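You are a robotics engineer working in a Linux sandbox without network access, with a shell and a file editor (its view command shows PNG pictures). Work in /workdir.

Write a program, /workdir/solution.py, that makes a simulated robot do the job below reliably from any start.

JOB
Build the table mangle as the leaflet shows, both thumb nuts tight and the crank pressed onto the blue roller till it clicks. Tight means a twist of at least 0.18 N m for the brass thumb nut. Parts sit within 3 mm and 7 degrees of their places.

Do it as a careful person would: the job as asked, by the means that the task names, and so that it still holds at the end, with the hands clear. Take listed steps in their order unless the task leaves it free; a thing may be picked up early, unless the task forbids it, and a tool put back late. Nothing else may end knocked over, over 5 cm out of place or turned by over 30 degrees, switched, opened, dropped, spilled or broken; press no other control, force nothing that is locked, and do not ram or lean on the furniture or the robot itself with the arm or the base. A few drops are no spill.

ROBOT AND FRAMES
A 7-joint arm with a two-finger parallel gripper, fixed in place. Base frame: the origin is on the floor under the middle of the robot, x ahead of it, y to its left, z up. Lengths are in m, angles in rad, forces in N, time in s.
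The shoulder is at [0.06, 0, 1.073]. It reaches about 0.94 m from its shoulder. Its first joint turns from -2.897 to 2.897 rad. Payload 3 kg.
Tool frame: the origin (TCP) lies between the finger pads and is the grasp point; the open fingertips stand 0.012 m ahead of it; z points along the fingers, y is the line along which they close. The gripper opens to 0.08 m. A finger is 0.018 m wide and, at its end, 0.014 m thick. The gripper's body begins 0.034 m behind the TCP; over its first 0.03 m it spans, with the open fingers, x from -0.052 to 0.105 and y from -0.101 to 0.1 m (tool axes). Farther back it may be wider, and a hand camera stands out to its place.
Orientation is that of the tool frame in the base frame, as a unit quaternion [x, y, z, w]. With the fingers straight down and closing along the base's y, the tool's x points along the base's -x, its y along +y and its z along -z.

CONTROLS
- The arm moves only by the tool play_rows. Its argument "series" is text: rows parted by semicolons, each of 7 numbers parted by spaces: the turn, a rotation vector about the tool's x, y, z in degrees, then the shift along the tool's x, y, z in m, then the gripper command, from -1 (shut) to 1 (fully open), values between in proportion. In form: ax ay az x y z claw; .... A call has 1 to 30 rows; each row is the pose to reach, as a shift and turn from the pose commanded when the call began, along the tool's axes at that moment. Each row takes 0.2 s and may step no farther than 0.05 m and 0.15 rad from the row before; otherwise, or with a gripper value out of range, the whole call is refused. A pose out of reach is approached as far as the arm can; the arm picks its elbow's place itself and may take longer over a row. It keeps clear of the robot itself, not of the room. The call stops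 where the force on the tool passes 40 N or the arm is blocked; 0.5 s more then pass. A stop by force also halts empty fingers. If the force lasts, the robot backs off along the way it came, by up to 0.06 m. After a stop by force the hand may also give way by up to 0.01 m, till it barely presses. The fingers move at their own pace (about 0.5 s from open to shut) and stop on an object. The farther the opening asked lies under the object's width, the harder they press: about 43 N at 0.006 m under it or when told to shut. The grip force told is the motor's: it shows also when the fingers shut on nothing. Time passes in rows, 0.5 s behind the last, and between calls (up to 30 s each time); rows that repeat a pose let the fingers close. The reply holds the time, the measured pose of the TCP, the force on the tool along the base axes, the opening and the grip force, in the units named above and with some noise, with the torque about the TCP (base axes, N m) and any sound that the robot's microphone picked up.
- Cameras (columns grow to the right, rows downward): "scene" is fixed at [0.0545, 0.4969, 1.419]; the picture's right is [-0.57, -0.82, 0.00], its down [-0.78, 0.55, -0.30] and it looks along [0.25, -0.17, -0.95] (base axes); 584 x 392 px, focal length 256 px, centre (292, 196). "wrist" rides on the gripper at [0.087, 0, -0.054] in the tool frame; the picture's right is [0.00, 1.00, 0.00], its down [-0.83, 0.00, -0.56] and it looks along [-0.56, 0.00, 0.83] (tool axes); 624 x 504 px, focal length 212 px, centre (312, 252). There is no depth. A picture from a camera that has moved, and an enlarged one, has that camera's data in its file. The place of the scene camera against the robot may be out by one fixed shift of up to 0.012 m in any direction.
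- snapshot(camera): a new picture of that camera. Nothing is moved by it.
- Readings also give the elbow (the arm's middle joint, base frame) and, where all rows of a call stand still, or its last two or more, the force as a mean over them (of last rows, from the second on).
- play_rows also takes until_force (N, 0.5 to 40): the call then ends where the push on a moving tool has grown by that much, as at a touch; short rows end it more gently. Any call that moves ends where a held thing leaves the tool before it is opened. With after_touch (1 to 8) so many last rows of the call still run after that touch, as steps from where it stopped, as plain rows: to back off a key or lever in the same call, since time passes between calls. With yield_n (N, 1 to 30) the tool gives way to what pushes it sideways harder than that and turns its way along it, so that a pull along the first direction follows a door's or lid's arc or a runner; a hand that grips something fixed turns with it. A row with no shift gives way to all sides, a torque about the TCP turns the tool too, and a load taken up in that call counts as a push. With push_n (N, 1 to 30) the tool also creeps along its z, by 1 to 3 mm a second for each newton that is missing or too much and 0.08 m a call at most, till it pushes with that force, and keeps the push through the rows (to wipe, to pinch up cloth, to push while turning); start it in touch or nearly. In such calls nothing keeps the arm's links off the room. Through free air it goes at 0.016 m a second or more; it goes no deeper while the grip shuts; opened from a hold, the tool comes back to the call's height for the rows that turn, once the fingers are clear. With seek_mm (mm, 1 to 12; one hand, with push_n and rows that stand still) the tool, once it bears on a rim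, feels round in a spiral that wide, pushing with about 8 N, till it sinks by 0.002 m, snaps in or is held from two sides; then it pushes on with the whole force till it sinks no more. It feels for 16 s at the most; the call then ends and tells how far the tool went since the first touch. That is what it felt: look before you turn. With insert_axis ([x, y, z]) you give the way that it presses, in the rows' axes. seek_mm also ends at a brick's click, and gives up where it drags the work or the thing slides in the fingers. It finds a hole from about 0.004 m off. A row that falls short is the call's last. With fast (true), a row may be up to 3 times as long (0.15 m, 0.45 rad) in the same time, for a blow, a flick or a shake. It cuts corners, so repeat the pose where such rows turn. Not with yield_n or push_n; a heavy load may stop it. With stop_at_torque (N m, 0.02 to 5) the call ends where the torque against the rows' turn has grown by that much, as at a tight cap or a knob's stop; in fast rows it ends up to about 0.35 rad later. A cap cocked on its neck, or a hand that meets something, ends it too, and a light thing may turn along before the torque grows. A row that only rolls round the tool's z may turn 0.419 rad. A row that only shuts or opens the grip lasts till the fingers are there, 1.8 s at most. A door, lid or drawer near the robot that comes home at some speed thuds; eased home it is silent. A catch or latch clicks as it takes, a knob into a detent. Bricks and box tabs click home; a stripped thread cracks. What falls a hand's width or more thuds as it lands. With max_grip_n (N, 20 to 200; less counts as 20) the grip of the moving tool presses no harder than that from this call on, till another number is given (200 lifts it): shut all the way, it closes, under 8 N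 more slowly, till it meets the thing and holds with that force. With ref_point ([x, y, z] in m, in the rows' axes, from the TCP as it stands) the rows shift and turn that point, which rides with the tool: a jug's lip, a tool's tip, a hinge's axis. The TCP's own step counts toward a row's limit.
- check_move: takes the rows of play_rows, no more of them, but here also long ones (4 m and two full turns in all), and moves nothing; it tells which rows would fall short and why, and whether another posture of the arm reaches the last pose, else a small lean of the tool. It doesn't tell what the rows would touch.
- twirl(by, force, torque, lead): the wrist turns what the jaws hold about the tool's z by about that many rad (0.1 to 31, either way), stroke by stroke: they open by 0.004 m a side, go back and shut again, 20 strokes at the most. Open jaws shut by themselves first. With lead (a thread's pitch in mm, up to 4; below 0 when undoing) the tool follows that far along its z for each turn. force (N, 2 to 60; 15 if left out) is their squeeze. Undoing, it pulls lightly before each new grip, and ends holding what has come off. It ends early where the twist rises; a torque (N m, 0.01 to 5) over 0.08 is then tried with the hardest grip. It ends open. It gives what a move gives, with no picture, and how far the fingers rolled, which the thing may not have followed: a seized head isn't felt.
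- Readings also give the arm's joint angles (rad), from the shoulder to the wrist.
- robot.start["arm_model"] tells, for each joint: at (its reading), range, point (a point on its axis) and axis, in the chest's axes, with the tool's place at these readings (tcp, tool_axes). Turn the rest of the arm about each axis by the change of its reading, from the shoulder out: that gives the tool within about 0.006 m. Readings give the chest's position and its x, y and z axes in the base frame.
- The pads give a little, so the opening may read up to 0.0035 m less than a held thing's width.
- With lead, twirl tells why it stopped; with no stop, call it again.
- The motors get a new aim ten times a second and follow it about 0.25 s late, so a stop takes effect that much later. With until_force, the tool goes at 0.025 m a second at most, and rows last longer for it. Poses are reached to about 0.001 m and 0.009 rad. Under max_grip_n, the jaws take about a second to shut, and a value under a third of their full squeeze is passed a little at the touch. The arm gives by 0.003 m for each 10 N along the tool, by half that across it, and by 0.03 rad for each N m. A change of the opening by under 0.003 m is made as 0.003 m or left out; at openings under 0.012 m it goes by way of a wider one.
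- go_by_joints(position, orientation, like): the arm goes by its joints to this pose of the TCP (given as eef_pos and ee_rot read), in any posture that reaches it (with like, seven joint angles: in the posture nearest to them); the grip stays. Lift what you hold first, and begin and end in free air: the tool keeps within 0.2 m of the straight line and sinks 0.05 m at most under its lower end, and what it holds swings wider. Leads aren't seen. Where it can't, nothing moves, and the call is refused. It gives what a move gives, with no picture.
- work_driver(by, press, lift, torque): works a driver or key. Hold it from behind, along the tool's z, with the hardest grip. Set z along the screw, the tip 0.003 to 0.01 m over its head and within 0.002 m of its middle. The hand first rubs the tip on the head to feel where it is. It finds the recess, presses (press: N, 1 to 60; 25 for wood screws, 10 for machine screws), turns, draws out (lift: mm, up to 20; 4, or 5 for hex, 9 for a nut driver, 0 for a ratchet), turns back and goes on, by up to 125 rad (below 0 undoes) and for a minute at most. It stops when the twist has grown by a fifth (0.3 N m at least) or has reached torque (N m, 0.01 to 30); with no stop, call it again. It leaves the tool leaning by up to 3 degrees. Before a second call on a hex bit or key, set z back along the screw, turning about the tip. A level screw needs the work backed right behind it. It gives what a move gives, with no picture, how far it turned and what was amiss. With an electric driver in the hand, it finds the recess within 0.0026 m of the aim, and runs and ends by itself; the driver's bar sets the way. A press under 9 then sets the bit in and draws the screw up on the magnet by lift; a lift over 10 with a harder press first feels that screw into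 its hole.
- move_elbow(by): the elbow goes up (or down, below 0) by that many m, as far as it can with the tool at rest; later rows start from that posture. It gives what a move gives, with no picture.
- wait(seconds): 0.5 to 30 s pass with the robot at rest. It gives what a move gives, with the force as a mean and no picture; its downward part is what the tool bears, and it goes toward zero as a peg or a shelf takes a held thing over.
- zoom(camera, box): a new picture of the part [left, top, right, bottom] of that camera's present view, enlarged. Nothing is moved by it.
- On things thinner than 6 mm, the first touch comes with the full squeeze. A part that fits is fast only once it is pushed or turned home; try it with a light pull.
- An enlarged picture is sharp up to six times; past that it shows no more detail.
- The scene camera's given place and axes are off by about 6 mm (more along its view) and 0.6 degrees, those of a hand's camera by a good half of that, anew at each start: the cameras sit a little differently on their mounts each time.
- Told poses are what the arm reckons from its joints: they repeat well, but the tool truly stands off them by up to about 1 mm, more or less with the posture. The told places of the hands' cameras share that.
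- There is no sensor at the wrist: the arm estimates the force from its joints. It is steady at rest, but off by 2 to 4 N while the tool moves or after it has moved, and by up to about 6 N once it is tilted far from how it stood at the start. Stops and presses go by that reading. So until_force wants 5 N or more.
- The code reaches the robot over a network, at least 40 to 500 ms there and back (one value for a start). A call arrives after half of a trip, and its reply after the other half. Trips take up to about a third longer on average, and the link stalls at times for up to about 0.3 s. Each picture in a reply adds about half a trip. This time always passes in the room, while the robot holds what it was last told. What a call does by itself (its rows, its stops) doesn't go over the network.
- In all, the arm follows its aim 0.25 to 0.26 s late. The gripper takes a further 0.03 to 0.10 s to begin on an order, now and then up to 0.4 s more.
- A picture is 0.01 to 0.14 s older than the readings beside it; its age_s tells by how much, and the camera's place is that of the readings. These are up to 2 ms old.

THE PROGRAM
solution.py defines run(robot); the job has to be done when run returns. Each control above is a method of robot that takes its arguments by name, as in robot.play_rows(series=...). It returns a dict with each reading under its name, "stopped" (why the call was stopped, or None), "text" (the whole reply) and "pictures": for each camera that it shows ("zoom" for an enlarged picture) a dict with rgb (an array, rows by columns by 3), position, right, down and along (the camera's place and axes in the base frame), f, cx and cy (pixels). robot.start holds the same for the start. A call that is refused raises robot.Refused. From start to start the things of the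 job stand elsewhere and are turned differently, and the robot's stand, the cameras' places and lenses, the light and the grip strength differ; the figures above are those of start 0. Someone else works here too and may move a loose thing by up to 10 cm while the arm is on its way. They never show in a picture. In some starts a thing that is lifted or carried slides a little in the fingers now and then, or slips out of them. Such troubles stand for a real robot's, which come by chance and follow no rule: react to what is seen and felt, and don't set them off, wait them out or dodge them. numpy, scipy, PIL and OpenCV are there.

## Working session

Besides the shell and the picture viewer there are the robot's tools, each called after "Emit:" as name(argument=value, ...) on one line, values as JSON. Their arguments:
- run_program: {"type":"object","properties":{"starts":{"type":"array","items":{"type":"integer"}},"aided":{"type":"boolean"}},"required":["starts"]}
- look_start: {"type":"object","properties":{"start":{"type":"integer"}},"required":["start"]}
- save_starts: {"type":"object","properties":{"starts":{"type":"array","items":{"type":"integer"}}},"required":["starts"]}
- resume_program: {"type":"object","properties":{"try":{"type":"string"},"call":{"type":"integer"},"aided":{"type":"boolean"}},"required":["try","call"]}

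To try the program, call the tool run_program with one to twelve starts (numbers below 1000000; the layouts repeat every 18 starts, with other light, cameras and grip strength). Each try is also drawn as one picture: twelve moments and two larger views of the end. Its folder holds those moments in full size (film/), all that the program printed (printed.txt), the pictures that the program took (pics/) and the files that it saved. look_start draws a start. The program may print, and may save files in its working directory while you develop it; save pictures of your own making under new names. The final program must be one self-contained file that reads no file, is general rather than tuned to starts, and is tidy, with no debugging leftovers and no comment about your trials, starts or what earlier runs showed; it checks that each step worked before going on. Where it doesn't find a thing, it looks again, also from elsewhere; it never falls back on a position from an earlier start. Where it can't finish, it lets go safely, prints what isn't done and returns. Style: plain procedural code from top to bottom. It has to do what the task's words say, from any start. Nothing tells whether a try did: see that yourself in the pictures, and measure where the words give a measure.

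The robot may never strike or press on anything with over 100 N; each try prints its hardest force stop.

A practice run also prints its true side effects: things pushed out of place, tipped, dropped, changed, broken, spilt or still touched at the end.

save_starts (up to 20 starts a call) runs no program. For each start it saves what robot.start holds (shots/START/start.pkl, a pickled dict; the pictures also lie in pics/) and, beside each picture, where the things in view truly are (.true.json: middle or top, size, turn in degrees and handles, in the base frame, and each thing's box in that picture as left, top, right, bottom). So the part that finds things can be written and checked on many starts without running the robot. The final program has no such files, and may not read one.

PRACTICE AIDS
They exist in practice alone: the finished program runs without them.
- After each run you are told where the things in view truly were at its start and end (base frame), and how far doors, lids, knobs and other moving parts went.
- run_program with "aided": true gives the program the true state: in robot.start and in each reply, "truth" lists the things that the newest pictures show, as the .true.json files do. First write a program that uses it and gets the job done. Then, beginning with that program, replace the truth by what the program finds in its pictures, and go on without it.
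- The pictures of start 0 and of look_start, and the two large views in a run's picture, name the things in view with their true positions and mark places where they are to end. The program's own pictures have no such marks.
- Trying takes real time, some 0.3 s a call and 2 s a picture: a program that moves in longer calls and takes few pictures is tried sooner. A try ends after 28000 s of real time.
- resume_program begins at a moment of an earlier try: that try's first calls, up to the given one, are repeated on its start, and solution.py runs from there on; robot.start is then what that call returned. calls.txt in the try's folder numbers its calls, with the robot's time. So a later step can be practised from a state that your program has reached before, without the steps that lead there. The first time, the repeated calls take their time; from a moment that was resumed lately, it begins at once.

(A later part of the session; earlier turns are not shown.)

```bash
cd /workdir && cat src/45_frame.py src/50_find.py src/55_room.py
```

```text
# ---------------------------------------------------------------- finding the frame and measuring the camera's mount

def red_patches(view, size):
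    """The pixels that have the frame's red all round them."""
    r, g, b = np.moveaxis(view.soft + 8, -1, 0)
    red = (r > 1.55 * g) & (np.abs(g - b) < 0.3 * (r - g))
    return cv2.erode(red.astype(np.uint8), np.ones((size, size), np.uint8)) > 0


def bench_heading(pictures):
    """In which direction from the shoulder the red parts lie, going by the first pictures."""
    points = [state.tool[:3, 3]]
    for view in map(as_view, pictures.values()):
        pixels = np.argwhere(red_patches(view, 3))[:, ::-1]
        points += list(rays_to_height(view, pixels, state.shoulder[2] - 0.32))
    return np.mean(np.percentile([heading(point - state.shoulder) for point in points], (2, 70)))


def frame_guesses(view):
    """Poses that the frame may have, going by the largest red patches in a view from well above it."""
    rows, columns = np.nonzero(red_patches(view, 13))
    cells, counts = np.unique(np.c_[columns, rows] // 36, axis=0, return_counts=True)
    seeds = (cells[np.argsort(-counts)[:8]] + 0.5) * 36
    return [pose(rays_to_height(view, seed, view.camera[2, 3] - depth)) @ turn(Z, yaw)
            for seed in seeds for depth in (0.41, 0.45, 0.49) for yaw in range(0, 360, 8)]


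def adjust_mount(frame_fits, pad_fits):
    """Sets the camera's mount and the frame's pose so that all the fits, each a (view, pose, weight), agree."""
    terms = []
    for fits, doubt in (frame_fits, trust(0.5, 0.08)), (pad_fits, trust(0.1, 0.5)):
        for view, T, H in fits:
            weight = np.linalg.inv(np.linalg.inv(H + trust(50, 20)) + np.linalg.inv(doubt))
            terms.append((view, inv(view.camera) @ T, np.linalg.cholesky(weight).T, fits is pad_fits))

    def misses(d):
        mount, frame = nudge(np.eye(4), d[:6]), nudge(state.frame, d[6:])
        rows = [root @ gap(view.told @ mount @ seen, view.tool if pads else frame) for view, seen, root, pads in terms]
        return np.concatenate(rows + [np.sqrt(trust(4, 0.5)) @ d[:6], frame[:2, 2] / np.radians(0.02)])

    d = least_squares(misses, np.zeros(12), x_scale=MM).x
    state.mount, state.frame = nudge(np.eye(4), d[:6]), nudge(state.frame, d[6:])
    return misses(d)


def calibrate(frame_views, pad_views):
    """Measures the mount from views of the frame and of the finger pads; gives the worst share of edges found."""
    frame_fits, pad_fits = [], []
    for wide in True, True, True, False, False:
        shares = []
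        for fits, views in (frame_fits, frame_views), (pad_fits, pad_views):
            fits.clear()
            for view in views:
                view.camera = view.told @ state.mount
                if views is frame_views:
                    shape, middle, offsets = FRAME, state.frame, box((-4, 4), (-4, 4), (0,))
                    belief, reaches = trust(10, 2), (8, 6, 4, 3, 2, 1.5, 1)[0 if wide else 4:]
                else:
                    view.screens = []
                    shape, middle, offsets = view.pads, view.tool, box((-3, 3), (-2, 0, 2), range(-8, 9, 2))
                    belief, reaches = trust(3, 0.5), (2, 1.5, 1, 0.7, 0.5, 0.3)[0 if wide else 3:]
                guesses = [middle] + [middle @ shift(*offset) for offset in offsets if wide]
                T, share, H = best_fit(shape, guesses, [view], belief, reaches)
                fits.append((view, T, H))
                shares.append(share)
            misses = adjust_mount(frame_fits, pad_fits)
        log('calibrated', np.round(shares, 2), 'chi %.0f' % (misses ** 2).sum(), g6(state.mount, np.eye(4))) if not wide else None  # dev
    return min(shares)

# ---------------------------------------------------------------- finding the loose parts

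SMALL = "brass bearing", "black bearing", "thumb nut", "spring"
LARGE = "feed shelf", "gutter", "top bar", "plain roller", "blue roller"
YAWS = {"thumb nut": (0, 15), "spring": (0,), "brass bearing": range(0, 180, 12), "black bearing": range(0, 180, 12),
        "crank": range(0, 360, 8), "blue roller": range(0, 360, 4)}


def on_board(points):
    """Points in millimetres on the work board, counted from where the frame stood at first."""
    return apply(inv(state.board), points) / MM


def middle_of(name):
    return SHAPES[name]["span"].mean(0)


def within(points, T, span):
    flat = apply(inv(T), points)[..., :2] / MM
    return ((flat > span[:, 0]) & (flat < span[:, 1])).all(-1)


def ground_at(points, doubt=0):
    """The height of the table, the board or the frame's base under the points, or within doubt millimetres of them."""
    on_base = within(points, state.frame, BASE_SPAN + [-doubt, doubt])
    on_wood = within(points, state.board, BOARD_SPAN + [-2 * doubt, 2 * doubt])
    return state.board[2, 3] + (BASE_HEIGHT * on_base - BOARD_HEIGHT * ~on_wood) * MM


def resting(name, T, spot):
    """The part, turned like T, let down with its middle over a spot."""
    T = pose(spot - T[:3, :3] @ middle_of(name), T[:3, :3])
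    corners = apply(T, SHAPES[name]["corners"])
    return pose([0, 0, (ground_at(corners) - corners[:, 2]).max()]) @ T


def usual_turns(name):
    sides = (np.eye(4), turn(X, 180)) if name == "crank" else (np.eye(4),)
    return [turn(Z, yaw) @ side for side in sides for yaw in YAWS.get(name, range(0, 180, 4))]


def all_turns(name):
    """Turns that cover every way in which a part can lie; a long one does not stand on end."""
    if name.endswith("roller"):
        return [T @ turn(Y, pitch) for T in usual_turns(name) for pitch in (-16, -8, 0, 8, 16)]
    ups = [turn(Y, np.degrees(np.arccos(1 - 2 * k / 170))) @ turn(Z, 137.508 * k) for k in np.arange(170) + 0.5]
    if name in ("thumb nut", "spring"):
        return [inv(up) for up in ups if name != "spring" or up[2, 2] > -0.1]
    ups = [up for up in ups if (up[2, 1] >= 0 or name == "crank") and (name not in LARGE or abs(up[2, 0]) < 0.5)]
    return [turn(Z, yaw) @ up for up in ups for yaw in range(0, 360, 6 if name in LARGE else 15)]


def board_colour(view):
    pixels = project(view, apply(state.board, box(range(-390, 460, 15), range(-265, -60, 15), (0,)) * MM))
    return np.median(sample(view.soft, pixels[inside(view, pixels)][None])[0], axis=0)


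def tinted(name, pixels):
    """Which pixels have the part's colour, going by the board's grey."""
    r, g, b = np.moveaxis(pixels / state.grey, -1, 0)
    warm, light = (r - b) / (r + b + 0.3), (r + g + b) / 3
    red = (r > 1.5 * g) & (np.abs(g - b) < 0.35 * (r - g))
    grey, yellow = np.abs(warm) < 0.13, ((warm > 0.13) | (warm > 0.03) & (light > 1.6)) & ~red
    black = grey & (light < 0.9)
    return {"gutter": grey, "spring": grey, "top bar": red, "blue roller": warm < -0.13, "black bearing": black,
            "crank": yellow | black}.get(name, yellow)


def colour_share(name, view, T):
    """How well the part's outline is filled with its colour; a spring mirrors much of what is round it."""
    mask = cv2.erode(silhouette(view, SHAPES[name], T), np.ones((3, 3), np.uint8)) > 0
    for screen, place in view.screens:
        mask &= silhouette(view, screen, place) == 0
    share = tinted(name, view.soft[mask]).mean() if mask.any() else 0
    return min(1, share / (0.55 if name == "spring" else 0.8))


def widened(mask, pixels):
    size = 2 * int(round(pixels)) + 1
    return cv2.dilate(mask.astype(np.uint8), cv2.getStructuringElement(cv2.MORPH_ELLIPSE, (size, size))) > 0


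def scale_of(view):
    """Pixels for each millimetre on the board."""
    return view.f * MM / (view.camera[2, 3] - state.board[2, 3])


def board_places(view):
    """For each pixel, the x and y at which it shows the board."""
    pixels = np.dstack(np.meshgrid(*map(np.arange, view.rgb.shape[1::-1]))) + 0.5
    return on_board(rays_to_height(view, pixels, state.board[2, 3]))[..., :2]


def standing_out(view):
    """The pixels that are unlike what lies along the board from them, and also unlike what lies across it."""
    corner = np.array([-560, -340, 0])
    grid = corner + 2 * np.dstack(np.meshgrid(np.arange(570), np.arange(250), [0]))
    flat = np.log(sample(view.soft, project(view, apply(state.board, grid * MM))) + 25)
    unlike = [np.linalg.norm(flat - median_filter(flat, size), axis=2) for size in ((1, 61, 1), (61, 1, 1))]
    return sample(np.minimum(*unlike), (board_places(view) - corner[:2]) / 2 + 0.5) > 0.3


def stray_pixels(view, things):
    """The pixels of the work area that stand out or show a sharp edge, and that no known thing accounts for."""
    x, y = np.moveaxis(board_places(view), -1, 0)
    inward = np.minimum(np.minimum(x - BOARD_SPAN[0, 0], BOARD_SPAN[0, 1] - x),
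                        np.minimum(y - BOARD_SPAN[1, 0], BOARD_SPAN[1, 1] - y))
    known = np.zeros(x.shape, bool)
    above_base = {"solids": FRAME["solids"][1:]}
    for shape, T in [(above_base, state.frame), (HOLDERS, state.board), (BASKETS, state.board), *state.leaflet,
                     *view.screens, *things]:
        known |= silhouette(view, shape, T) > 0
    columns, rows = edge_points(FRAME, state.frame, view, ())[1].astype(int).T
    known[rows, columns] = True
    detail = np.linalg.norm(view.soft - cv2.GaussianBlur(view.soft, (0, 0), 1.2), axis=2)
    sharp = (detail > 0.06 * (view.soft.mean(2) + 25)) & (np.abs(inward - 2) > 10) & (y > -300)
    shaded = widened(known | silhouette(view, FRAME, state.frame), 9 * scale_of(view))
    work_area = (np.abs(x - 10) < 550) & (y > -312) & (y < 130)
    return work_area & (sharp & ~widened(known, 3.5 * scale_of(view)) | view.odd & ~shaded)


def over_board(view, mask):
    """The pixels of a mask as points just over the board."""
    return rays_to_height(view, np.argwhere(mask)[:, ::-1] + 0.5, state.board[2, 3] + 8 * MM)


def lead_of(name):
    """How much better an odd pose has to fit than the usual one; a spring's coils offer edges everywhere."""
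    return 0.14 if name == "spring" else 0.06


def refine(name, guesses, views, screens):
    """The best of the guesses, drawn onto the views, with the share of its edges and colour that they bear out."""
    if not guesses:
        return None, 0, 0
    shape, level = SHAPES[name], trust((6, 6, 0.3), (0.1, 0.1, 8))
    reaches = np.array([3, 2.5, 2, 1.5, 1, 0.7]) * (2.2 if name in LARGE else 1.5 if name == "crank" else 1)
    T, share, _ = best_fit(shape, guesses, views, level, reaches, screens)
    if name in LARGE:
        guesses = [T] + [slid for _, slid in search(shape, [T], views[0], 1.5, 45, 1, tinted(name, views[0].soft))]
        T, share, _ = best_fit(shape, guesses, views, level, reaches[2:], screens)
    leaning = best_fit(shape, [T, *guesses], views, trust((6, 6, 3), 3 if name in LARGE else 8), reaches, screens)
    if leaning[1] > share + lead_of(name):
        T, share, _ = leaning
    return T, share, colour_share(name, views[0], T)


def guess_near(name, turns, spot, window, view, keep, lift=0):
    guesses = [raised(resting(name, T, spot), lift) for T in turns]
    return search(SHAPES[name], guesses, view, 1 if name in SMALL else 2, window, keep, tinted(name, view.soft))


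def large_parts(views, names, things):
    """The best match in the views for each of the named large parts, if it is good enough."""
    hunches = {name: [] for name in names}
    for view in views:
        points = over_board(view, stray_pixels(view, things))
        cells, counts = np.unique(np.round(points[:, :2] / 0.09), axis=0, return_counts=True)
        for x, y in cells[counts > 25 * scale_of(view) ** 2] * 0.09:
            for name in names:
                found = guess_near(name, usual_turns(name), np.array([x, y, state.board[2, 3]]), 50, view, 2)
                hunches[name] += [(score, T, view) for score, T in found]
    matches = []
    for name in names:
        for _, T, view in sorted(hunches[name], key=lambda hunch: -hunch[0])[:8]:
            spot = apply(T, middle_of(name))
            others = [other for other in views if other is not view and inside(other, project(other, spot), 30)]
            T, edges, colour = refine(name, [T], [view] + others, things)
            shown = max(inside(v, project(v, apply(T, SHAPES[name]["p"]))).mean() for v in views)
            matches.append((edges * colour * shown, name, T))
    found = {}
    for score, name, T in sorted(matches, key=lambda match: -match[0]):
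        others = [(FRAME, state.frame), *things, *placed(found.values())]
        if score > 0.4 and name not in found and least_room(SHAPES[name], T, others) > -4:
            log('   large %s %.2f' % (name, score), on_board(apply(T, middle_of(name))).round())  # dev
            found[name] = Part(name, T)
    return list(found.values())


def spot_of(view, mask):
    """Where a patch of pixels lies, its length and how much of it has the colour of each kind of part."""
    (x, y), sides, _ = cv2.minAreaRect(np.float32(over_board(view, mask)[:, :2] / MM))
    place = np.array([x * MM, y * MM, ground_at(np.array([x * MM, y * MM, 0])) + 8 * MM])
    return SimpleNamespace(place=place, length=max(sides), breadth=min(sides), area=mask.sum() / scale_of(view) ** 2,
                           tints={name: tinted(name, view.soft[mask]).mean() for name in SHAPES})


def pieces_of(view, mask):
    """A patch of pixels, and where it is long enough for several small parts, also its pieces."""
    whole = spot_of(view, mask)
    count = min(4, int(whole.length / 25))
    if count < 2:
        return [whole]
    labels = np.full(mask.shape, -1)
    labels[mask] = kmeans2(over_board(view, mask), count, minit="++", seed=0)[1]
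    pieces = [spot_of(view, labels == k) for k in np.unique(labels[mask])]
    for piece in pieces:
        piece.area /= 2
    return [whole] + pieces


def stray_spots(views, things):
    """The spots where something lies that is not among the known things; the plainest and those by the board first."""
    found = []
    for view in views:
        stray = stray_pixels(view, things)
        count, labels = cv2.connectedComponents(widened(stray, 4.5 * scale_of(view)).astype(np.uint8))
        patches = (stray & (labels == k) for k in range(1, count))
        found += [spot for mask in patches if mask.sum() > 20 * scale_of(view) ** 2 for spot in pieces_of(view, mask)]
    spots = []
    for spot in sorted(found, key=lambda spot: -spot.area):
        if spot.breadth > 7 and all(np.linalg.norm(spot.place - other.place) > 16 * MM for other in spots):
            spots.append(spot)
    return sorted(spots, key=lambda spot: not within(spot.place, state.board, BOARD_SPAN + [[-40, 40], [-40, 10]]))

# ---------------------------------------------------------------- room for the hand, and ways through it

AMPLE = 30


def clearance(shape, T, other, place):
    """Millimetres between two shapes (a little less near corners), up to AMPLE; below zero they overlap."""
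    least = AMPLE
    to_other = inv(place) @ T
    for moved, fixed, between in (shape, other, to_other), (other, shape, inv(to_other)):
        low, high = fixed["span"] + [[-AMPLE * MM], [AMPLE * MM]]
        corners = apply(between, moved["box"])
        if (corners.min(0) > high).any() or (corners.max(0) < low).any():
            return AMPLE
        points = apply(between, moved["skin"])
        points = points[((points > low) & (points < high)).all(1)]
        if len(points):
            least = min(least, -depth_in(fixed, points).max() / MM)
    return least


def ground():
    """The board, the table, the walls at its ends and what stands behind the board."""
    return [(shape, state.board) for shape in (BOARD, TABLE, BASKETS, *WALLS)] + state.leaflet


def placed(parts):
    return [(SHAPES[part.name], part.T) for part in parts]


def standing(but=None):
    """The parts, the frame and the board's holders, as (shape, pose)."""
    return placed(part for part in state.built + state.loose if part is not but) + [
        (FRAME, state.frame), (HOLDERS, state.board)]


def least_room(shape, T, things):
    return min([AMPLE] + [clearance(shape, T, *thing) for thing in things])


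def hand_room(tool, opening, but=None):
    """The hand's least clearance. The fingers may come close to the ground and to the part named,
    and their own clearance counts double, as their place is well known."""
    return min(least_room(PALM, tool, ground() + standing()),
               2 * least_room(hand_shapes(round(opening))[1], tool, standing(but)))


def room_above(tool):
    """The palm's least clearance on its way down to a pose from high above."""
    return min(least_room(PALM, raised(tool, mm), ground() + standing()) for mm in range(25, 150, 25))


def free_room(tool):
    """The least clearance of the hand and of what it holds."""
    things = ground() + standing()
    moving = [(PALM, tool), (hand_shapes(round(max(state.width, state.opening)))[1], tool)]
    if state.held:
        moving.append((SHAPES[state.held.name], tool @ state.held.T))
    return min(least_room(shape, T, things) for shape, T in moving)


def in_reach(*tools):
    return reach_margins(tools)[1].min() > 0.08


def arm_follows(path):
    return follows(path, state.joints, min(0.04, joint_margin(state.joints) - 0.02))


def raise_elbow():
    """The elbow drifts aside as the arm goes to and fro; this brings it up again."""
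    upright, margin = elbow_up(state.tool)
    sunk = np.diff(arm_chain([state.joints, upright[0]])[2][:, 3, 2])[0]
    if sunk > 0.012 and margin[0] > 0.1 and abs(state.joints[4]) < 1.5:
        note(state.robot.move_elbow(by=float(sunk)))
        log('elbow %.3f' % sunk, state.joints, g6(state.tool, state.aim))  # dev


def glide(goal):
    """Goes straight to a pose, well above everything."""
    for path in crossings(state.aim, goal):
        if arm_follows(path):
            return follow(path)
    raise Trouble("the arm cannot get to a pose")


def keeps_clear(start, path, room):
    return all(free_room(T) >= room for A, B in zip([start] + path, path) for T in line(A, B, 20, 8))


def way_to(goal, then=()):
    """The lowest way to a pose that keeps clear of everything: up, across and down, or straight where it is near.
    It has to leave the arm in a posture in which it can then go on through some further poses."""
    onward = [T for A, B in zip([goal, *then], then) for T in line(A, B, 15)]
    at_start, at_goal, aloft = (min(18, min(map(free_room, poses)) - 1.5)
                                for poses in ([state.aim], [goal], [raised(state.aim, 300), raised(goal, 300)]))
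    mm, degrees = distance(state.aim, goal)
    straight = line(state.aim, goal, 15)
    if mm < 90 and degrees < 20 and arm_follows(straight + onward):
        if keeps_clear(state.aim, straight, min(at_start, at_goal)):
            return straight
    lowest = max(state.aim[2, 3], goal[2, 3])
    for z in lowest, *np.arange(lowest + 0.02, max(lowest + 0.07, state.board[2, 3] + 0.36), 0.02):
        start, end = at_height(state.aim, z), at_height(goal, z)
        up, down = line(state.aim, start, 30), line(end, goal, 25)
        for across in crossings(start, end):
            if arm_follows(up + across + down + onward):
                if not keeps_clear(start, across, aloft):
                    break
                free = keeps_clear(state.aim, up, min(at_start, 1.5)) and keeps_clear(end, down, min(at_goal, 4))
                return up + across + down if free else None
    return None


def easy_poses(near):
    """Upright poses of the tool, in the direction of a pose from the shoulder, at which the arm has much play."""
    out = pose(state.shoulder) @ turn(Z, heading(near[:3, 3] - state.shoulder))
    return [at_height(out @ shift(mm), state.board[2, 3] + height * MM) @ pointing_down(yaw)
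            for height, mm in ((130, 450), (220, 500), (290, 440)) for yaw in (180, 90, -90)]


def stepping_stones(goal):
    """The easy poses from which the arm gets to a pose."""
    stones = easy_poses(goal)
    for easy, joints in zip(stones, elbow_up(stones)[0]):
        end = at_height(goal, max(easy[2, 3], goal[2, 3]))
        if any(follows(across + line(end, goal, 25), joints, 0.1) for across in crossings(easy, end)):
            yield easy


def approachable(tool):
    """Whether the hand can come down to a pose; where it leans far, the arm may have no way into that posture."""
    return room_above(tool) > 6 and (tilt_of(-tool[:3, 2]) < 20 or next(stepping_stones(tool), None) is not None)


def swing_over(goal):
    """Goes by the joints to a pose over the goal, in the posture that suits it best; tells whether there was room."""
    least = min(25, free_room(state.aim) - 1.5)
    for height, roll in product((290, 230, 170, 110), (0, -2, 2)):
        over = at_height(goal, max(goal[2, 3], state.board[2, 3] + height * MM))
        (joints,), (margin,) = elbow_up(goal, roll)
        joints, on_the_way = track(line(goal, over, 25), joints)
        swing = arm_chain(np.linspace(state.joints, joints, 30))[0]
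        if min(margin, on_the_way) > 0.06 and all(free_room(T) > least for T in swing[1:]):
            reply = note(state.robot.go_by_joints(position=over[:3, 3].tolist(), like=joints.tolist(),
                                                  orientation=Rotation.from_matrix(over[:3, :3]).as_quat().tolist()))
            log('SWING', joints, state.joints, g6(state.tool, over))  # dev
            state.aim = state.tool
            check_hold(reply)
            return True
    return False


def way_out():
    """A short way out of a corner: to where the joints have more play and the hand more room and height."""
    upright = Rotation.align_vectors([-Z], [state.aim[:3, 2]])[0].as_rotvec()
    room, best, most = min(8, free_room(state.aim) - 1.5), [], -np.inf
    for x, y, z, share, yaw in product((-35, 0, 35), (-35, 0, 35), (0, 15, 40), (0, 0.4), (-0.45, 0, 0.45)):
        path = line(state.aim, nudge(state.aim, np.r_[x * MM, y * MM, z * MM, share * upright + yaw * Z]), 15)
        joints, least = track(path, state.joints)
        if path and least > min(0.03, joint_margin(state.joints) - 0.02):
            gain = 100 * min(joint_margin(joints), 0.4) + min(free_room(path[-1]), 25) + z / 5
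            if gain > most and keeps_clear(state.aim, path, room):
                best, most = path, gain
    log('WAY OUT', len(best), most)  # dev
    return best


def travel(goal, then=()):
    """Goes to a pose; where the arm cannot get there at once, by way of an easier one or by its joints."""
    for attempt in range(8):
        if free_room(state.aim) > 6:
            raise_elbow()
        if (way := way_to(goal, then)) is not None:
            return follow(way)
        log('DETOUR', state.joints, on_board(state.aim[:3, 3]), on_board(goal[:3, 3]), free_room(goal)); checkpoint()  # dev
        if attempt % 2 == 0 or not swing_over(goal):
            stones = chain(stepping_stones(goal), easy_poses(state.aim))
            ways = (way_to(easy) for easy in stones if free_room(easy) > 18 and max(distance(easy, state.aim)) > 5)
            follow(next((way for way in ways if way), None) or way_out())
    raise Trouble("no clear way was found")


def carry_to(goal, then):
    """Carries the held part low over the board till it is in front of its place, and lifts it only there."""
    front = pose(state.frame[:3, 1] * (-130 * MM - apply(inv(state.frame), goal[:3, 3])[1])) @ goal
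    low = at_height(front, state.aim[2, 3] + 10 * MM)
    if goal[2, 3] > low[2, 3] + 60 * MM and distance(low, state.aim)[0] > 80 and free_room(low) > 20:
        follow(way_to(low, [front, goal, *then]) or [])
    travel(goal, then)


def draw_back():
    """Leaves a tight place by the way that the hand came in."""
    if state.way_back is not None:
        (way, start), state.way_back = state.way_back, None
        move(pose(way * max(0, (start - state.aim)[:3, 3] @ way)) @ state.aim, step=10)


def back_out(mm):
    """Draws the open hand back along its fingers."""
    state.way_back = -state.aim[:3, 2], state.aim @ shift(z=-mm)
    draw_back()
```

```bash
cd /workdir && cat src/60_look.py src/65_survey.py dev/devlib.py
```

```text
# ---------------------------------------------------------------- looking

def pointing_down(yaw, tilt=0):
    """Fingers down, the camera's side toward the heading yaw; a tilt above zero lifts the camera's side."""
    return turn(Z, yaw) @ turn(X, 180) @ turn(Y, tilt)


def extent(name, T):
    return apply(T, SHAPES[name]["box"])


def some_points(part):
    skin = SHAPES[part.name]["skin"]
    return apply(part.T, skin[::1 + len(skin) // 40])


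def in_sight(points, tool, but=None):
    """The share of the points that nothing hides from the hand's camera."""
    eye = (tool @ CAMERA)[:3, 3]
    hidden = np.zeros(len(points), bool)
    for shape, T in standing(but):
        if shape is not HOLDERS:
            hidden |= hidden_by(shape, apply(inv(T), points), apply(inv(T), eye))
    return 1 - hidden.mean()


def look_at(spot, radius, part=None, unlike=None, needed=True):
    """Two pictures of a spot's surroundings, from two places a little apart that show most of the part there.
    Unlike is a view from whose side they are not to be taken. Unless they are needed, there may be none."""
    points = spot + box((-radius, radius), (-radius, radius), (-8, 12)) * MM
    targets = some_points(part) if part else spot + box((-8, 8), (-8, 8), (6,)) * MM
    options = []
    for height in np.array([0, 45, 110]) + max(140, 1.6 * radius):
        for slant in 22, 40:
            for yaw in range(0, 360, 30):
                eye = pose(spot) @ turn(Z, yaw) @ shift(height * np.tan(np.radians(slant)), 0, height)
                if unlike is None or unit(unlike.camera[:2, 3] - spot[:2]) @ eye[:2, 0] < 0.2:
                    pair = [eye @ shift(y=side * 0.28 * height) @ pointing_down(0) @ pose(-CAMERA[:3, 3]) for side in ENDS]
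                    options.append(SimpleNamespace(cost=height + 3 * slant, pair=pair))
    joints, margins = elbow_up([option.pair for option in options])
    for option, q, margin in zip(options, joints[::2], margins.reshape(-1, 2).min(1)):
        option.cost += 25 * abs(q[6] - state.joints[6]) + 400 * max(0, 0.22 - margin) if margin > 0.08 else np.inf
    best, least = None, np.inf
    for option in sorted(options, key=lambda option: option.cost):
        if option.cost >= least:
            break
        cost = option.cost + 300 * sum(1 - in_sight(targets, tool, part) for tool in option.pair)
        if cost < least and all(free_room(tool) > 22 and room_above(tool) > 10 for tool in option.pair):
            best, least = option, cost
    if best is None and needed:
        raise Trouble("there is no clear view of a part")
    views = []
    for tool in sorted(best.pair if best else [], key=lambda tool: distance(tool, state.aim)[0]):
        travel(tool)
        views.append(photo(points, 0))
    return views


def find_frame():
    """Looks down on the bench till the frame shows, then measures it and the camera's mount from three sides."""
    bench = bench_heading(state.robot.start["pictures"])
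    for aside, out in (0, 440), (18, 390), (-18, 390), (0, 480), (40, 310), (-40, 310):
        above = pose(state.shoulder) @ turn(Z, bench + aside) @ shift(out, 0, 50) @ pointing_down(180, out / 20 - 12)
        glide(above)
        view = photo(apply(above, box((-900, 900), (-900, 900), (100,)) * MM))
        guesses = [T for _, T in search(ROUGH_FRAME, frame_guesses(view), view, 4, 50, 6)]
        if not guesses:
            continue
        rough, share, _ = best_fit(FRAME, guesses, [view], trust(30, (0.3, 0.3, 8)), (14, 12, 10, 8, 6, 6))
        log('overview', bench, aside, share)  # dev
        if share > 0.6 and measure_frame(pose(rough[:3, 3]) @ turn(Z, heading(rough[:, 0]))):
            state.board, view.camera = state.frame, view.told @ state.mount
            return find_leaflet(view)
    raise Trouble("the mangle's frame was not found")


def measure_frame(rough):
    facing = heading(state.shoulder - rough[:3, 3])
    front = heading(-rough[:, 1])
    front += 180 * (np.cos(np.radians(front - facing)) < 0)
    frame_views, pad_views = [], []
    for side in 0, -70, 70:
        tool = pose(rough[:3, 3]) @ turn(Z, front) @ shift(15, 1.6 * side, 290) @ pointing_down(side)
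        if not in_reach(tool):
            return False
        glide(tool)
        frame_views.append(photo(apply(rough, FRAME["corners"]), 8 if side else 22))
        if side:
            set_opening(70 if side < 0 else 30)
            pad_views.append(photo(apply(state.tool, hand_shapes(round(state.width))[0]["corners"]), 8))
            state.opening = FULL_OPENING
        else:
            guesses = [raised(rough, z) @ shift(y=-9) @ turn(Z, half + yaw) @ shift(y=9)
                       for z in range(-36, 37, 9) for half in (0, 180) for yaw in range(-6, 7, 2)]
            guesses = [T for _, T in search(ROUGH_FRAME, guesses, frame_views[0], 2, 30, 4)]
            rough, share, _ = best_fit(FRAME, guesses, frame_views, trust(20, (1, 1, 5)), (6, 4, 3, 2, 1.5))
            if share < 0.6:
                return False
    state.frame = rough
    return calibrate(frame_views, pad_views) > 0.5


def find_leaflet(view):
    """Measures where the leaflet stands, for the hand to keep clear of it; looks again from elsewhere if need be."""
    guesses = [state.board @ shift(x, y, -BOARD_HEIGHT) @ turn(Z, yaw)
               for x in range(-140, 221, 40) for y in range(70, 211, 20) for yaw in range(-24, 25, 3)]
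    for aside in 0, -130, 130, 0:
        found = [T for _, T in search(LEAFLET, guesses, view, 4, 16, 40)] or guesses[:1]
        T, share, _ = best_fit(LEAFLET, found, [view], trust((30, 30, 0.3), (0.1, 0.1, 8)), (14, 12, 10, 8, 6, 6),
                               [(FRAME, state.frame)])
        log('leaflet %.2f' % share, g6(T, state.frame), on_board(T[:3, 3]))  # dev
        if share > 0.7:
            state.leaflet = [(LEAFLET_STAND, T)]
            return
        glide(state.board @ shift(aside, -120, 330) @ pointing_down(-90, 10))
        view = photo(apply(state.board, box((-400, 450), (0, 300), (0, 260)) * MM))
    raise Trouble("the leaflet, which the hand has to keep clear of, was not found")


def survey_views(aside):
    """Three overlapping pictures of the whole board from above; the camera stands aside by so many millimetres."""
    views = []
    for x in sorted((-270, 30, 320), reverse=bool(on_board(state.tool[:3, 3])[0] > 30)):
        tools = [state.board @ shift(x * inward + aside, y, 360) @ pointing_down(-90, tilt) @ pose(-CAMERA[:3, 3])
                 for inward, y, tilt in ((1, -160, 20), (1, -170, 10), (0.85, -190, 0), (0.7, -220, 0))]
        travel(next((tool for tool in tools if in_reach(tool)), tools[-1]))
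        views.append(photo(apply(state.board, box((x - 225, x + 225), (-335, 110), (0,)) * MM), 0))
        views[-1].odd = standing_out(views[-1])
    return views

# ---------------------------------------------------------------- keeping track of the loose parts

def radius_of(name):
    return np.linalg.norm(np.diff(SHAPES[name]["span"], axis=0)) / 2 / MM


def centre_of(part):
    return apply(part.T, middle_of(part.name))


def lean_of(name, T):
    """Degrees by which a part leans out of the way that it usually lies."""
    if name.endswith("roller"):
        return abs(tilt_of(T[:3, 0]) - 90)
    lean = tilt_of(T[:3, 2])
    return min(lean, 180 - lean) if name in ("spring", "crank") else lean


def right_way_up(name, T):
    """A spring is the same from both ends."""
    return T @ shift(z=24) @ turn(X, 180) if name == "spring" and T[2, 2] < 0 else T


def missing():
    """The names of the parts whose whereabouts are not known."""
    names = [step.name for step in STEPS]
    for part in state.built + state.loose + [state.held] * bool(state.held):
        names.remove(part.name)
    return names


def at_heights(name, T, view):
    """Poses that look alike in a view: the part a little higher or lower on its line of sight."""
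    ray = apply(T, middle_of(name)) - view.camera[:3, 3]
    return [pose(ray / ray[2] * mm * MM) @ T for mm in (0, -4, 4, -8, 8)]


def plausible(part, views, but):
    """Whether a part could lie there: mostly in sight, not in another part and not sunk in the ground."""
    return (max(in_sight(some_points(part), view.tool, but) for view in views) > 0.5
            and least_room(SHAPES[part.name], part.T, ground()[:2] + standing(but)[:-1]) > -3.5)


def odd_guesses(name, spot, window, views):
    """Poses of a part that has tumbled, or leans on something."""
    lifts = (0, 14) if name in LARGE else (0,)
    return [T for view in views for lift in lifts
            for _, guess in guess_near(name, all_turns(name), spot, window, view, 5, lift)
            for T in at_heights(name, guess, view)]


def best_match(names, spot, views, but=None):
    """Which of the named parts lies near a spot, and how, with the share of it that the views bear out."""
    best, most = None, 0.5
    for odd, name in product((False, True), names):
        window = 16 if but or name in SMALL else 40
        if not odd:
            guesses = [T for _, T in guess_near(name, usual_turns(name), spot, window, views[0], 4)]
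        elif most < (0.78 if name in SMALL else 0.62) or lean_of(best.name, best.T) > 10:
            guesses = odd_guesses(name, spot, window, views)
        else:
            continue
        T, edges, colour = refine(name, guesses + ([but.T] if but else []), views, standing(but))
        if T is not None: log('   %s %s e%.2f c%.2f lean %.0f' % (name, odd, edges, colour, lean_of(name, T)), plausible(Part(name, T), views, but))  # dev
        lead = lead_of(name) if odd and best and lean_of(best.name, best.T) < 10 else 0
        if edges * colour > most + lead and plausible(Part(name, T), views, but):
            best, most = Part(name, right_way_up(name, T)), edges * colour
    seen_log(best, most, spot, views)  # dev
    return best, most


def locate(part):
    """Measures how a loose part lies, from a second side if need be. Tells whether it is there, or else forgets it."""
    views = [None]
    for _ in range(2):
        views = look_at(centre_of(part), radius_of(part.name) + 10, part, views[0])
        match, score = best_match([part.name], centre_of(part), views, part)
        if score > 0.58:
            part.T = match.T
            return True
    state.loose.remove(part)
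    return False


def frame_in(views, reaches, belief=trust((6, 6, 0.7), (0.1, 0.1, 3))):
    """The frame's pose as the views show it, and the share of its edges that they bear out."""
    return fit(FRAME, state.frame, views, belief, reaches, placed(state.built + state.loose))[:2]


def follow_frame():
    """The frame stands loose on the board. Looks at the whole of it; if it has slid, so has all that is in it."""
    tools = [state.frame @ turn(Z, yaw) @ shift(15, 0, 290) @ pointing_down(0) for yaw in (-90, -150, -30, 90)]
    tool = next((tool for tool in tools if in_reach(tool)), tools[0])
    belief, screens = trust((20, 20, 0.5), (0.05, 0.05, 8)), placed(state.built + state.loose)
    if state.held:
        screens.append((SHAPES[state.held.name], tool @ state.held.T))
        eye = (tool @ CAMERA)[:3, 3]
        if len(seen_edges(FRAME, state.frame, eye, screens[-1:])) < 0.6 * len(seen_edges(FRAME, state.frame, eye)):
            return
    travel(tool)
    for margin in 12, 120:
        view = photo(apply(state.frame, FRAME["corners"]), margin)
        guesses = [state.frame @ turn(Z, yaw) for yaw in range(-margin // 4, margin // 4 + 1, 3)]
        guesses = [state.frame] + [T for _, T in search(ROUGH_FRAME, guesses, view, 2, margin, 3)]
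        T, share, _ = best_fit(FRAME, guesses, [view], belief, (6, 4, 3, 2, 1.5, 1), screens)
        log('whole frame %.2f' % share, g6(inv(state.frame) @ T, np.eye(4))); show(view, FRAME, T)  # dev
        if share > 0.5:
            break
    else:
        raise Trouble("the mangle's frame does not show where it stood")
    slid = at_height(pose(T[:3, 3]) @ turn(Z, heading(T[:, 0])), state.frame[2, 3]) @ inv(state.frame)
    ends = apply(state.frame, box((-UPRIGHT_X, UPRIGHT_X), (0,), (0,)) * MM)
    if np.abs(apply(slid, ends) - ends).max() > 1.5 * MM:
        log('FRAME MOVED %.2f' % share, g6(inv(state.board) @ slid @ state.frame, np.eye(4)))  # dev
        state.frame = slid @ state.frame
        for part in state.built:
            part.T = slid @ part.T


def still_there(part, views):
    views = sorted(views, key=lambda view: np.linalg.norm(project(view, centre_of(part)) - WRIST_SIZE / 2))[:1]
    T, edges, colour = refine(part.name, [part.T], views, standing(part))
    log('   still', part.name, '%.2f %.2f' % (edges, colour), '%.1f' % distance(T, part.T)[0])  # dev
    return edges * min(colour / 0.75, 1) > 0.4 and distance(T, part.T)[0] < 7


def look_into(spot, wanted):
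    """Goes close to a spot, to see whether one of the wanted parts lies there."""
    names = [name for name in dict.fromkeys(wanted) if spot.tints[name] > (0.15 if name == "black bearing" else 0.24)]
    large = [name for name in names if name in LARGE and spot.length > 60]
    small = [name for name in names if name not in LARGE]
    log('spot', on_board(spot.place).round(), 'len %.0f area %.0f' % (spot.length, spot.area), large, small)  # dev
    for names, radius in (large, 135), (small, 70 if "crank" in small else 36):
        views = names and look_at(spot.place, radius, needed=False)
        match, score = best_match(names, spot.place, views) if views else (None, 0)
        if match:
            return match, score
    return None, 0


def look_under(shelf, wanted):
    """Looks in from the side under the feed shelf, which can hide a small part."""
    names = [name for name in dict.fromkeys(wanted) if name in SMALL]
    views = names and look_at(apply(shelf.T, 8 * MM * Z), 55, needed=False)
    places = apply(shelf.T, box((-36, -12, 12, 36), (-12, 12), (8,)) * MM) if views else ()
    return max([(None, 0)] + [best_match(names, place, views) for place in places], key=lambda match: match[1])


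def survey():
    """Looks over the whole board for the missing parts, each time from a little elsewhere,
    and goes close to whatever lies there unexplained."""
    state.opening = FULL_OPENING
    views = survey_views((0, -70, 70)[state.surveys % 3])
    state.surveys += 1
    state.grey = np.median([board_colour(view) for view in views], axis=0)
    keep_views(views, 'wide')  # dev
    frame, share = frame_in(views[1:2], (9, 7, 5, 4, 3, 3))
    log('frame in survey %.2f' % share, g6(frame, state.frame))  # dev
    if share < 0.4 or distance(frame, state.frame)[0] > 4:
        follow_frame()
    state.loose = [part for part in state.loose if still_there(part, views)]
    for part in large_parts(views, [name for name in missing() if name in LARGE], placed(state.built + state.loose)):
        state.loose.append(part)
        if state.surveys > 1:
            locate(part)
    log('survey, large done; missing', missing())  # dev
    tried, doubtful = [], []
    while missing() and len(tried) < 24:
        spot = next((spot for spot in stray_spots(views, placed(state.built + state.loose))
                     if all(np.linalg.norm(spot.place - place) > 10 * MM for place in tried)), None)
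        if spot is None:
            break
        tried.append(spot.place)
        match, score = look_into(spot, missing())
        if match:
            (state.loose if score > 0.68 else doubtful).append(match)
    for shelf in [part for part in state.loose if part.name == "feed shelf"]:
        match, score = look_under(shelf, missing())
        if match:
            doubtful.insert(0 if score > 0.68 else len(doubtful), match)
    for match in doubtful:
        if match.name in missing() and least_room(SHAPES[match.name], match.T, placed(state.loose)) > -3:
            state.loose.append(match)
    state.unfound = missing()
    log('survey done; missing', missing())  # dev

# ---- dev helpers
import json, os, time
np.set_printoptions(precision=2, suppress=True, linewidth=190)
TRUTH = []; CP = None
NAME = {'mangle gutter':'gutter','drive roller':'blue roller','coil spring':'spring','mangle top bar':'top bar','brass thumb nut':'thumb nut','black roller crank':'crank'}
def g6(A, B): d = gap(A, B); return np.r_[d[:3] / MM, np.degrees(d[3:])].round(1)
def log(*a):
    with open('log.txt', 'a') as f: print('[%d]' % getattr(state, 'calls', 0), *a, file=f)
def show(view, shape, T, back=0):
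    im = view.rgb[:, :, ::-1].copy()
    if shape is not None:
        for p in edge_points(SHAPES[shape] if isinstance(shape, str) else shape, T, view, view.screens)[1]:
            cv2.circle(im, tuple(int(round(x * 8)) for x in p - .5), 7, (0, 255, 0), -1, cv2.LINE_AA, 3)
    cv2.imwrite('s%03d.jpg' % (state.calls - back), im)
def keep_view(v, name, **extra):
    cv2.imwrite(name + '.png', v.rgb[:, :, ::-1])
    json.dump(dict(position=v.told[:3,3].tolist(), right=v.told[:3,0].tolist(), down=v.told[:3,1].tolist(), along=v.told[:3,2].tolist(), f=v.f, cx=v.centre[0], cy=v.centre[1], width=state.width, **extra), open(name + '.json', 'w'))
def keep_views(views, name):
    for i, v in enumerate(views): keep_view(v, '%s%03d_%d' % (name, state.calls, i))
    checkpoint(quiet=True)
def checkpoint(quiet=False):
    import pickle
    d = {k: getattr(state, k) for k in ('mount','frame','aim','opening','focal','arm','shoulder','grey','calls','way_back','faults','surveys','unfound','joints','failed','leaflet','board') if hasattr(state, k)}
    d.update(built=[(p.name, p.T) for p in state.built], loose=[(p.name, p.T) for p in state.loose], held=state.held, truth=TRUTH, slipped=state.slipped and (state.slipped.name, state.slipped.T))
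    pickle.dump(d, open('cp%03d.pkl' % state.calls, 'wb'))
    if not quiet: log('CHECKPOINT cpu %.0f' % time.process_time())
def nearest_truth(p, name=None):
    ts = [t for t in TRUTH if t['call'] >= state.calls - 2 and t['n'] in SHAPES and name in (None, t['n'])]
    return min(ts, key=lambda t: np.linalg.norm(t['centre'] - p)) if ts else None
def seen_log(best, score, spot, views):
    p = centre_of(best) if best else spot; t = nearest_truth(p)
    log('match', best and best.name, '%.2f' % score, on_board(p).round(), best and 'lean %.0f' % lean_of(best.name, best.T), t and 'truth %s T%d %s' % (t['n'], t['tilt'], ((p - t['centre']) / MM).round(1)))
    show(views[1], best and best.name, best and best.T)
    if not best or score < .7 or (t and t['n'] != best.name): keep_views(views, 'close')
def built_log(part, step, rel, share, views, T, frame):
    t = nearest_truth(centre_of(part), part.name); o = offset_of(rel, step); F = [u for u in TRUTH if 'frame' in u['n']]
    tr = ''
    if t and F:
        R = state.frame[:3, :3]; tr = 'truth %s T%d' % ((((np.array(t['centre']) - F[0]['centre']) @ R) / MM + [0, -9, 79] - apply(step.place, middle_of(part.name)) / MM).round(1), t['tilt'])
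    log('SITS %s %.2f' % (part.name, share), o[0].round(1), '%.1f' % o[1], tr, 'frame', g6(inv(state.frame) @ frame @ step.place, step.place)[:3]); show(views[1], part.name, T)
    if share < .6: keep_views(views, 'sits')
class Spy:
    def __init__(s, r): s.r = r; s.start = r.start; s.Refused = r.Refused; state.calls = 0; s.eat(r.start)
    def eat(s, rep):
        for t in rep.get('truth') or []:
            n = NAME.get(t['name'], t['name'])
            TRUTH[:] = [u for u in TRUTH if not (u['n'] == n and (n not in SMALL or np.linalg.norm(np.subtract(u['centre'], t['centre'])) < .01))] + [dict(t, n=n, call=state.calls)]
        return rep
    def __getattr__(s, n):
        def f(**k):
            state.calls += 1; rep = s.eat(getattr(s.r, n)(**k))
            with open('replies.txt', 'a') as g: print(state.calls, n, {a: b for a, b in k.items() if a != 'series'}, rep['text'].replace('\n', ' | ') if n != 'zoom' else '', file=g)
            if n != 'zoom':
                tail = rep['text'].split('chest axes')[-1].partition('\n')[2].replace('\n', ' | ')
                tail = ' | '.join(t for t in tail.split(' | ') if not t.startswith('stops so far'))
                if tail and n != 'twirl' and not ('until_force' in k and tail.startswith('stopped in row') and 'grown' in tail and 'heard' not in tail): log('   TEXT', tail[:200])
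            return rep
        return f
def resume(robot):
    import pickle, base64
    d = pickle.loads(base64.b64decode(CP))
    vars(state).update(robot=robot, heard='', unfound=None, slipped=None, failed=[]); note(robot.start)
    TRUTH[:] = d.pop('truth', TRUTH); d.pop('joints', None)
    for k, v in d.items(): setattr(state, k, [Part(*p) for p in v] if k in ('built', 'loose') else v and Part(*v) if k == 'slipped' else v)
def report():
    log('END', state.faults, 'cpu %.0f' % time.process_time(), 't', state.reply['t'])
```

```bash
cd /workdir && cat dev/lg.sh dev/ed.py dev/kins.sh; grep -n "=====" runs/036_start77/log.txt | head -20; sed -n '/===== 0/,/===== 1/p' runs/036_start77/log.txt | grep -v "^\[[0-9]*\]    " | grep -v "spot\|match" | cut -c1-200 | tail -50
```

```text
#!/bin/sh
# usage: lg.sh rundir first last : log lines of calls first..last without the noise
awk -v a=${2:-0} -v b=${3:-99999} '{n=substr($1,2)+0} n>=a&&n<=b' /workdir/runs/$1/log.txt | grep -v "^\[[0-9]*\]    \(still\|brass\|black\|spring\|thumb\|crank\|gutter\|plain\|blue\|top\|feed\)\|CHECKPOINT\|TEXT stops so far: [0-9]*, the hardest at [0-9]* N$\|TEXT stopped in row [0-9]*: the force on the tool changed" | sed 's/stopped in row .*tool  /STOP /' | cut -c1-${4:-170}
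def sub(path, old, new, count=1):
    path = '/workdir/src/' + [f for f in __import__('os').listdir('/workdir/src') if f.startswith(path)][0]
    s = open(path).read()
    assert old in s, (path, old)
    open(path, 'w').write(s.replace(old, new, count))
def cut(path, first, last, new):
    path = '/workdir/src/' + [f for f in __import__('os').listdir('/workdir/src') if f.startswith(path)][0]
    s = open(path).read(); a = s.index(first); b = s.index(last, a) if last else len(s)
    open(path, 'w').write(s[:a] + new + s[b:])
#!/bin/sh
# usage: kins.sh out seed drops layouts...
export OMP_NUM_THREADS=1 OPENBLAS_NUM_THREADS=1; out=$1; seed=$2; drops=$3; shift 3; cd /workdir
echo "$@" | tr ' ' '\n' | xargs -P 2 -I{} python dev/kin.py {} $seed $drops > $out 2>&1
6:[12] ===== 0 gutter
112:[124] ===== 1 brass bearing
126:[151] ===== 2 brass bearing
140:[178] ===== 3 plain roller
155:[210] ===== 4 blue roller
170:[242] ===== 5 black bearing
227:[302] ===== 6 black bearing
408:[430] ===== 7 spring
521:[497] ===== 8 spring
1091:[769] ===== 9 top bar
1132:[803] ===== 10 thumb nut
1177:[841] ===== 11 thumb nut
1227:[884] ===== 12 crank
1272:[920] ===== 13 feed shelf
[12] ===== 0 gutter
[18] frame in survey 0.83 [ 0.   0.2 -0.6  0.   0.   0.1]
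[18] survey, large done; missing ['brass bearing', 'brass bearing', 'black bearing', 'black bearing', 'spring', 'spring', 'thumb nut', 'thumb nut', 'crank']
[22] elbow 0.015 [ 0.68  0.51 -0.35  2.12  0.32  0.57  0.09] [-0.1 -0.5 -0.  -0.   0.   0. ]
[56] survey done; missing []
[60] grip gutter [-39.  26.  17.] [0. 1. 0.] tilt 0 17
[62] hover fit 0.86 [ 0.1  1.1  1.2 -0.4  0.3 -0.1]
[64] feel 30.0 left 0.1 F [1.8 0.6 1.8] None [ 0.2  0.1  0.1 -0.1  0.1  0.1]
[65] gripped w 2.4 of 3.0 F [1.7 0.5 1.7] [ 0.1 -0.2  0.1 -0.   0.2  0.1]
[66] in hand 0.72/0.79 w 2.4 [ 0.4 -0.4  0.6  0.2 -0.  -0. ] [ 2.5 -0.2  3.3 -0.   0.3 -0. ]
[67] seat room 3.0
[70] in hand 0.75/0.75 w 2.4 [0.  0.  0.  0.1 0.1 0.1] [-1.9  0.1  0.2  0.5  0.4 -0. ]
[71] frame here 0.86 [ 0.1  0.3 -0.3 -0.1  0.  -0. ]
[75] feel 75.0 left 56.4 F [ 1.1 -2.4 -0.6] stopped in row 3: the force on the tool  [  0.4 -56.4  -0.1   0.    0.1  -0.1]
[76] feel 56.4 left 56.2 F [ 0.1 -1.3 -2. ] stopped in row 2: the force on the tool  [ -0.1 -56.2  -0.4  -0.2  -0.   -0.6]
[76] TROUBLE the gutter met something in front of its place
[76] CHECKPOINT cpu 108
[77] seat room 3.1
[79] in hand 0.72/0.76 w 2.4 [-0.   0.   0.   0.1 -0.   0. ] [-1.7  0.2  0.2  0.4  0.2 -0.2]
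[80] frame here 0.86 [ 0.3  0.3 -0.1 -0.   0.  -0. ]
[84] feel 75.0 left 56.2 F [-0.6 -3.   0.2] stopped in row 3: the force on the tool  [  0.1 -56.2  -0.6  -0.3   0.2  -0.3]
[85] feel 56.2 left 55.9 F [ 0.1 -3.8 -0.1] stopped in row 2: the force on the tool  [ -0.1 -55.9  -0.6  -0.    0.1  -0.4]
[85] TROUBLE the gutter met something in front of its place
[85] CHECKPOINT cpu 109
[86] put down gutter [  84.89 -224.84   18.37] tilt 0 lean 1
[88] feel 20.0 left 1.0 F [-1.3 -2.3  3.8] None [ 0.4  1.   1.  -0.1 -0.1 -0.3]
[92] whole frame 0.84 [-0.  -0.2  0.2  0.   0.   0. ]
[96] grip gutter [-39.  26.  17.] [0. 1. 0.] tilt 0 17
[98] hover fit 0.76 [ 0.5 -0.  -0.6 -0.5  0.1  0.2]
[100] feel 30.0 left -0.0 F [ 3.  -1.3  1. ] None [ 0.4  1.1 -0.   0.2 -0.2 -0.1]
[101] gripped w 2.4 of 3.0 F [ 3.1 -1.3  1.1] [ 1.   0.5 -0.  -0.  -0.3 -0.1]
[102] in hand 0.73/0.78 w 2.4 [ 0.4 -0.  -0.  -0.1 -0.1 -0.3] [ 0.7 -0.1  0.  -0.7 -0.4 -0.1]
[103] seat room 2.2
[105] in hand 0.67/0.71 w 2.4 [ 0.  0. -0. -0. -0.  0.] [-1.4 -0.1  1.1  0.5  0.3  0.1]
[106] frame here 0.84 [ 0.1  0.4 -0.1 -0.   0.  -0. ]
[114] feel 75.0 left -0.2 F [ 0.1 -1.   0.7] None [ 0.2  0.2 -0.7  0.2 -0.1  0.1]
[115] frame here 0.82 [-0.2 -0.1  0.2 -0.   0.  -0. ]
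[118] feel 25.8 left -0.1 F [ 0.9 -0.4 -0.3] None [-0.1  0.5 -0.1  0.2 -0.1  0.1]
[124] SITS gutter 0.85 [ 0.   0.7 -0.1] 0.9 truth [-0.8  0.2  1. ] T0 frame [-0.3 -0.2 -0. ]
[124] CHECKPOINT cpu 130
[124] ===== 1 brass bearing
```

```bash
cd /workdir && sed -n '/===== 0/,/===== 1/p' runs/036_start82/log.txt | grep -v "^\[[0-9]*\]    " | grep -v "spot\|match" | cut -c1-200 | tail -50; cat /tmp/k1* 2>/dev/null | tail -20
```

```text
[12] ===== 0 gutter
[18] frame in survey 0.82 [ 0.6 -0.2 -0.8 -0.1  0.1  0. ]
[18] survey, large done; missing ['brass bearing', 'brass bearing', 'black bearing', 'black bearing', 'spring', 'spring', 'thumb nut', 'thumb nut', 'crank']
[25] elbow 0.015 [ 0.63  0.42  0.37  2.27 -0.31  0.5  -1.89] [-0.1 -0.1  0.2  0.   0.1 -0.1]
[59] survey done; missing []
[63] grip gutter [47.  0. 20.] [0. 1. 0.] tilt 8 69.4
[65] hover fit 0.83 [ 1.   0.1 -0.2  0.  -0.1  0.4]
[67] feel 30.0 left -0.2 F [ 0.1 -0.5  1.3] None [-0.2  0.2 -0.2 -0.2  0.1 -0.1]
[68] gripped w 55.4 of 55.4 F [ 0.  -0.3  1.4] [-0.2  0.2 -0.2 -0.   0.2 -0.1]
[69] in hand 0.73/0.81 w 55.4 [ 0.5  0.1 -0.4  0.   0.3 -0.2] [-1.9  0.1 -1.2  0.1 -0.5 -0.4]
[70] seat room 5.7
[72] in hand 0.73/0.88 w 55.4 [ 0.   0.  -0.  -0.   0.1  0.1] [-2.4  0.  -0.2 -0.1 -2.5 -0.1]
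[72] seat room 4.5
[74] in hand 0.87/0.88 w 55.4 [ 0.  0.  0. -0. -0. -0.] [ 0.2  0.1 -0.1 -0.1  0.1 -0. ]
[75] frame here 0.69 [-0.3  0.4 -0.4 -0.1 -0.1 -0.1]
[79] feel 75.0 left 55.5 F [-2.8 -0.9 -0.7] stopped in row 3: the force on the tool  [ -0.3 -55.5  -0.4  -0.1   0.1   0.3]
[80] feel 55.5 left 55.4 F [-3.7 -1.   0. ] stopped in row 2: the force on the tool  [ -0.2 -55.4  -0.3  -0.1   0.1   0.3]
[80] TROUBLE the gutter met something in front of its place
[80] CHECKPOINT cpu 97
[83] whole frame 0.85 [-0.   0.1 -0.1 -0.1  0.   0. ]
[83] seat room 4.5
[86] in hand 0.88/0.85 w 55.4 [ 0.  0.  0. -0.  0. -0.] [ 0.1  0.   0.1 -0.1  0.2 -0.1]
[87] frame here 0.74 [-0.1  0.4 -0.2 -0.1 -0.1 -0.1]
[91] feel 75.0 left 55.3 F [-1.9  1.1  0.2] stopped in row 3: the force on the tool  [ -0.1 -55.3   0.1  -0.3  -0.    0.3]
[92] feel 55.3 left 55.2 F [-0.8  0.1 -0.8] stopped in row 2: the force on the tool  [ -0.1 -55.2  -0.1  -0.   -0.3  -0.3]
[92] TROUBLE the gutter met something in front of its place
[92] CHECKPOINT cpu 99
[93] put down gutter [ -37.18 -198.45   21.31] tilt 10 lean 0
[95] feel 20.0 left 0.9 F [-0.6  0.2  0.8] None [ 0.1  0.1  0.9 -0.1 -0.3  0.2]
[100] whole frame 0.84 [-0.3  0.1 -0.2 -0.1 -0.  -0.1]
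[104] grip gutter [47.  0. 20.] [0. 1. 0.] tilt 8 69.4
[106] hover fit 0.87 [ 0.5 -0.1 -0.1  0.3  0.2  0. ]
[108] feel 30.0 left -0.0 F [-1.6  0.6  0.1] None [-0.1  0.  -0.   0.1 -0.1 -0. ]
[109] gripped w 55.4 of 55.4 F [-1.7  0.9 -0.4] [-0.2  0.1  0.2  0.2 -0.2 -0. ]
[110] in hand 0.78/0.81 w 55.4 [ 0.1 -0.  -0.3  0.   0.1  0. ] [ 0.1  0.  -1.   0.1 -0.3 -0.1]
[111] seat room 5.9
[113] in hand 0.86/0.91 w 55.4 [ 0.   0.1  0.  -0.   0.   0.1] [-2.8 -0.   0.3  0.2 -1.5  0. ]
[114] frame here 0.77 [-0.2  0.6 -0.1 -0.1 -0.1 -0.1]
[122] feel 75.0 left -0.6 F [-1.8  0.7 -2.2] None [-0.5  0.6  0.6  0.1 -0.   0.1]
[123] frame here 0.85 [-0.4  0.6  0.4 -0.1 -0.1 -0.2]
[126] feel 25.9 left -0.3 F [-2.8  0.7  1.2] None [-0.  -0.1 -0.3  0.2  0.1  0.3]
[132] SITS gutter 0.93 [0.5 0.2 0.3] 1.2 truth [-0.2 -0.5  1. ] T0 frame [-0.4  0.6 -0.3]
[132] CHECKPOINT cpu 113
[132] ===== 1 brass bearing
feel 30.0 left 0.0 F [0 0 0] None [-0. -0.  0.  0. -0.  0.]
gripped w 9.0 of 9.0 F [0 0 0] [ 0.  0.  0. -0. -0.  0.]
put down black bearing [-350.   -60.    27.5] tilt -22 lean 0
feel 20.0 left 0.0 F [0 0 0] None [ 0.  0.  0. -0.  0. -0.]
   lies black bearing lean 0
grip black bearing [ 0.  0. 28.] [1. 0. 0.] tilt 10 23
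feel 30.0 left 0.0 F [0 0 0] None [ 0.  0.  0.  0. -0. -0.]
gripped w 9.0 of 9.0 F [0 0 0] [ 0.  0.  0.  0.  0. -0.]
seat room 3.9
feel 50.5 left 0.0 F [0 0 0] None [ 0.  0.  0. -0. -0. -0.]
===== 7 spring
grip spring [ 0  0 18] [-0.71  0.71  0.  ] tilt -15 31.6
feel 30.0 left -0.0 F [0 0 0] None [ 0.  0. -0.  0. -0.  0.]
gripped w 17.6 of 17.6 F [0 0 0] [ 0.  0.  0. -0. -0.  0.]
seat room 9.6
feel 36.5 left 0.0 F [0 0 0] None [ 0.    0.01  0.    0.    0.   -0.  ]
===== 8 spring
grip spring [ 0  0 12] [1. 0. 0.] tilt 46 31.6
feel 30.0 left -0.0 F [0 0 0] None [-0.  0. -0. -0. -0. -0.]
gripped w 17.6 of 17.6 F [0 0 0] [ 0.  0.  0.  0. -0. -0.]
```

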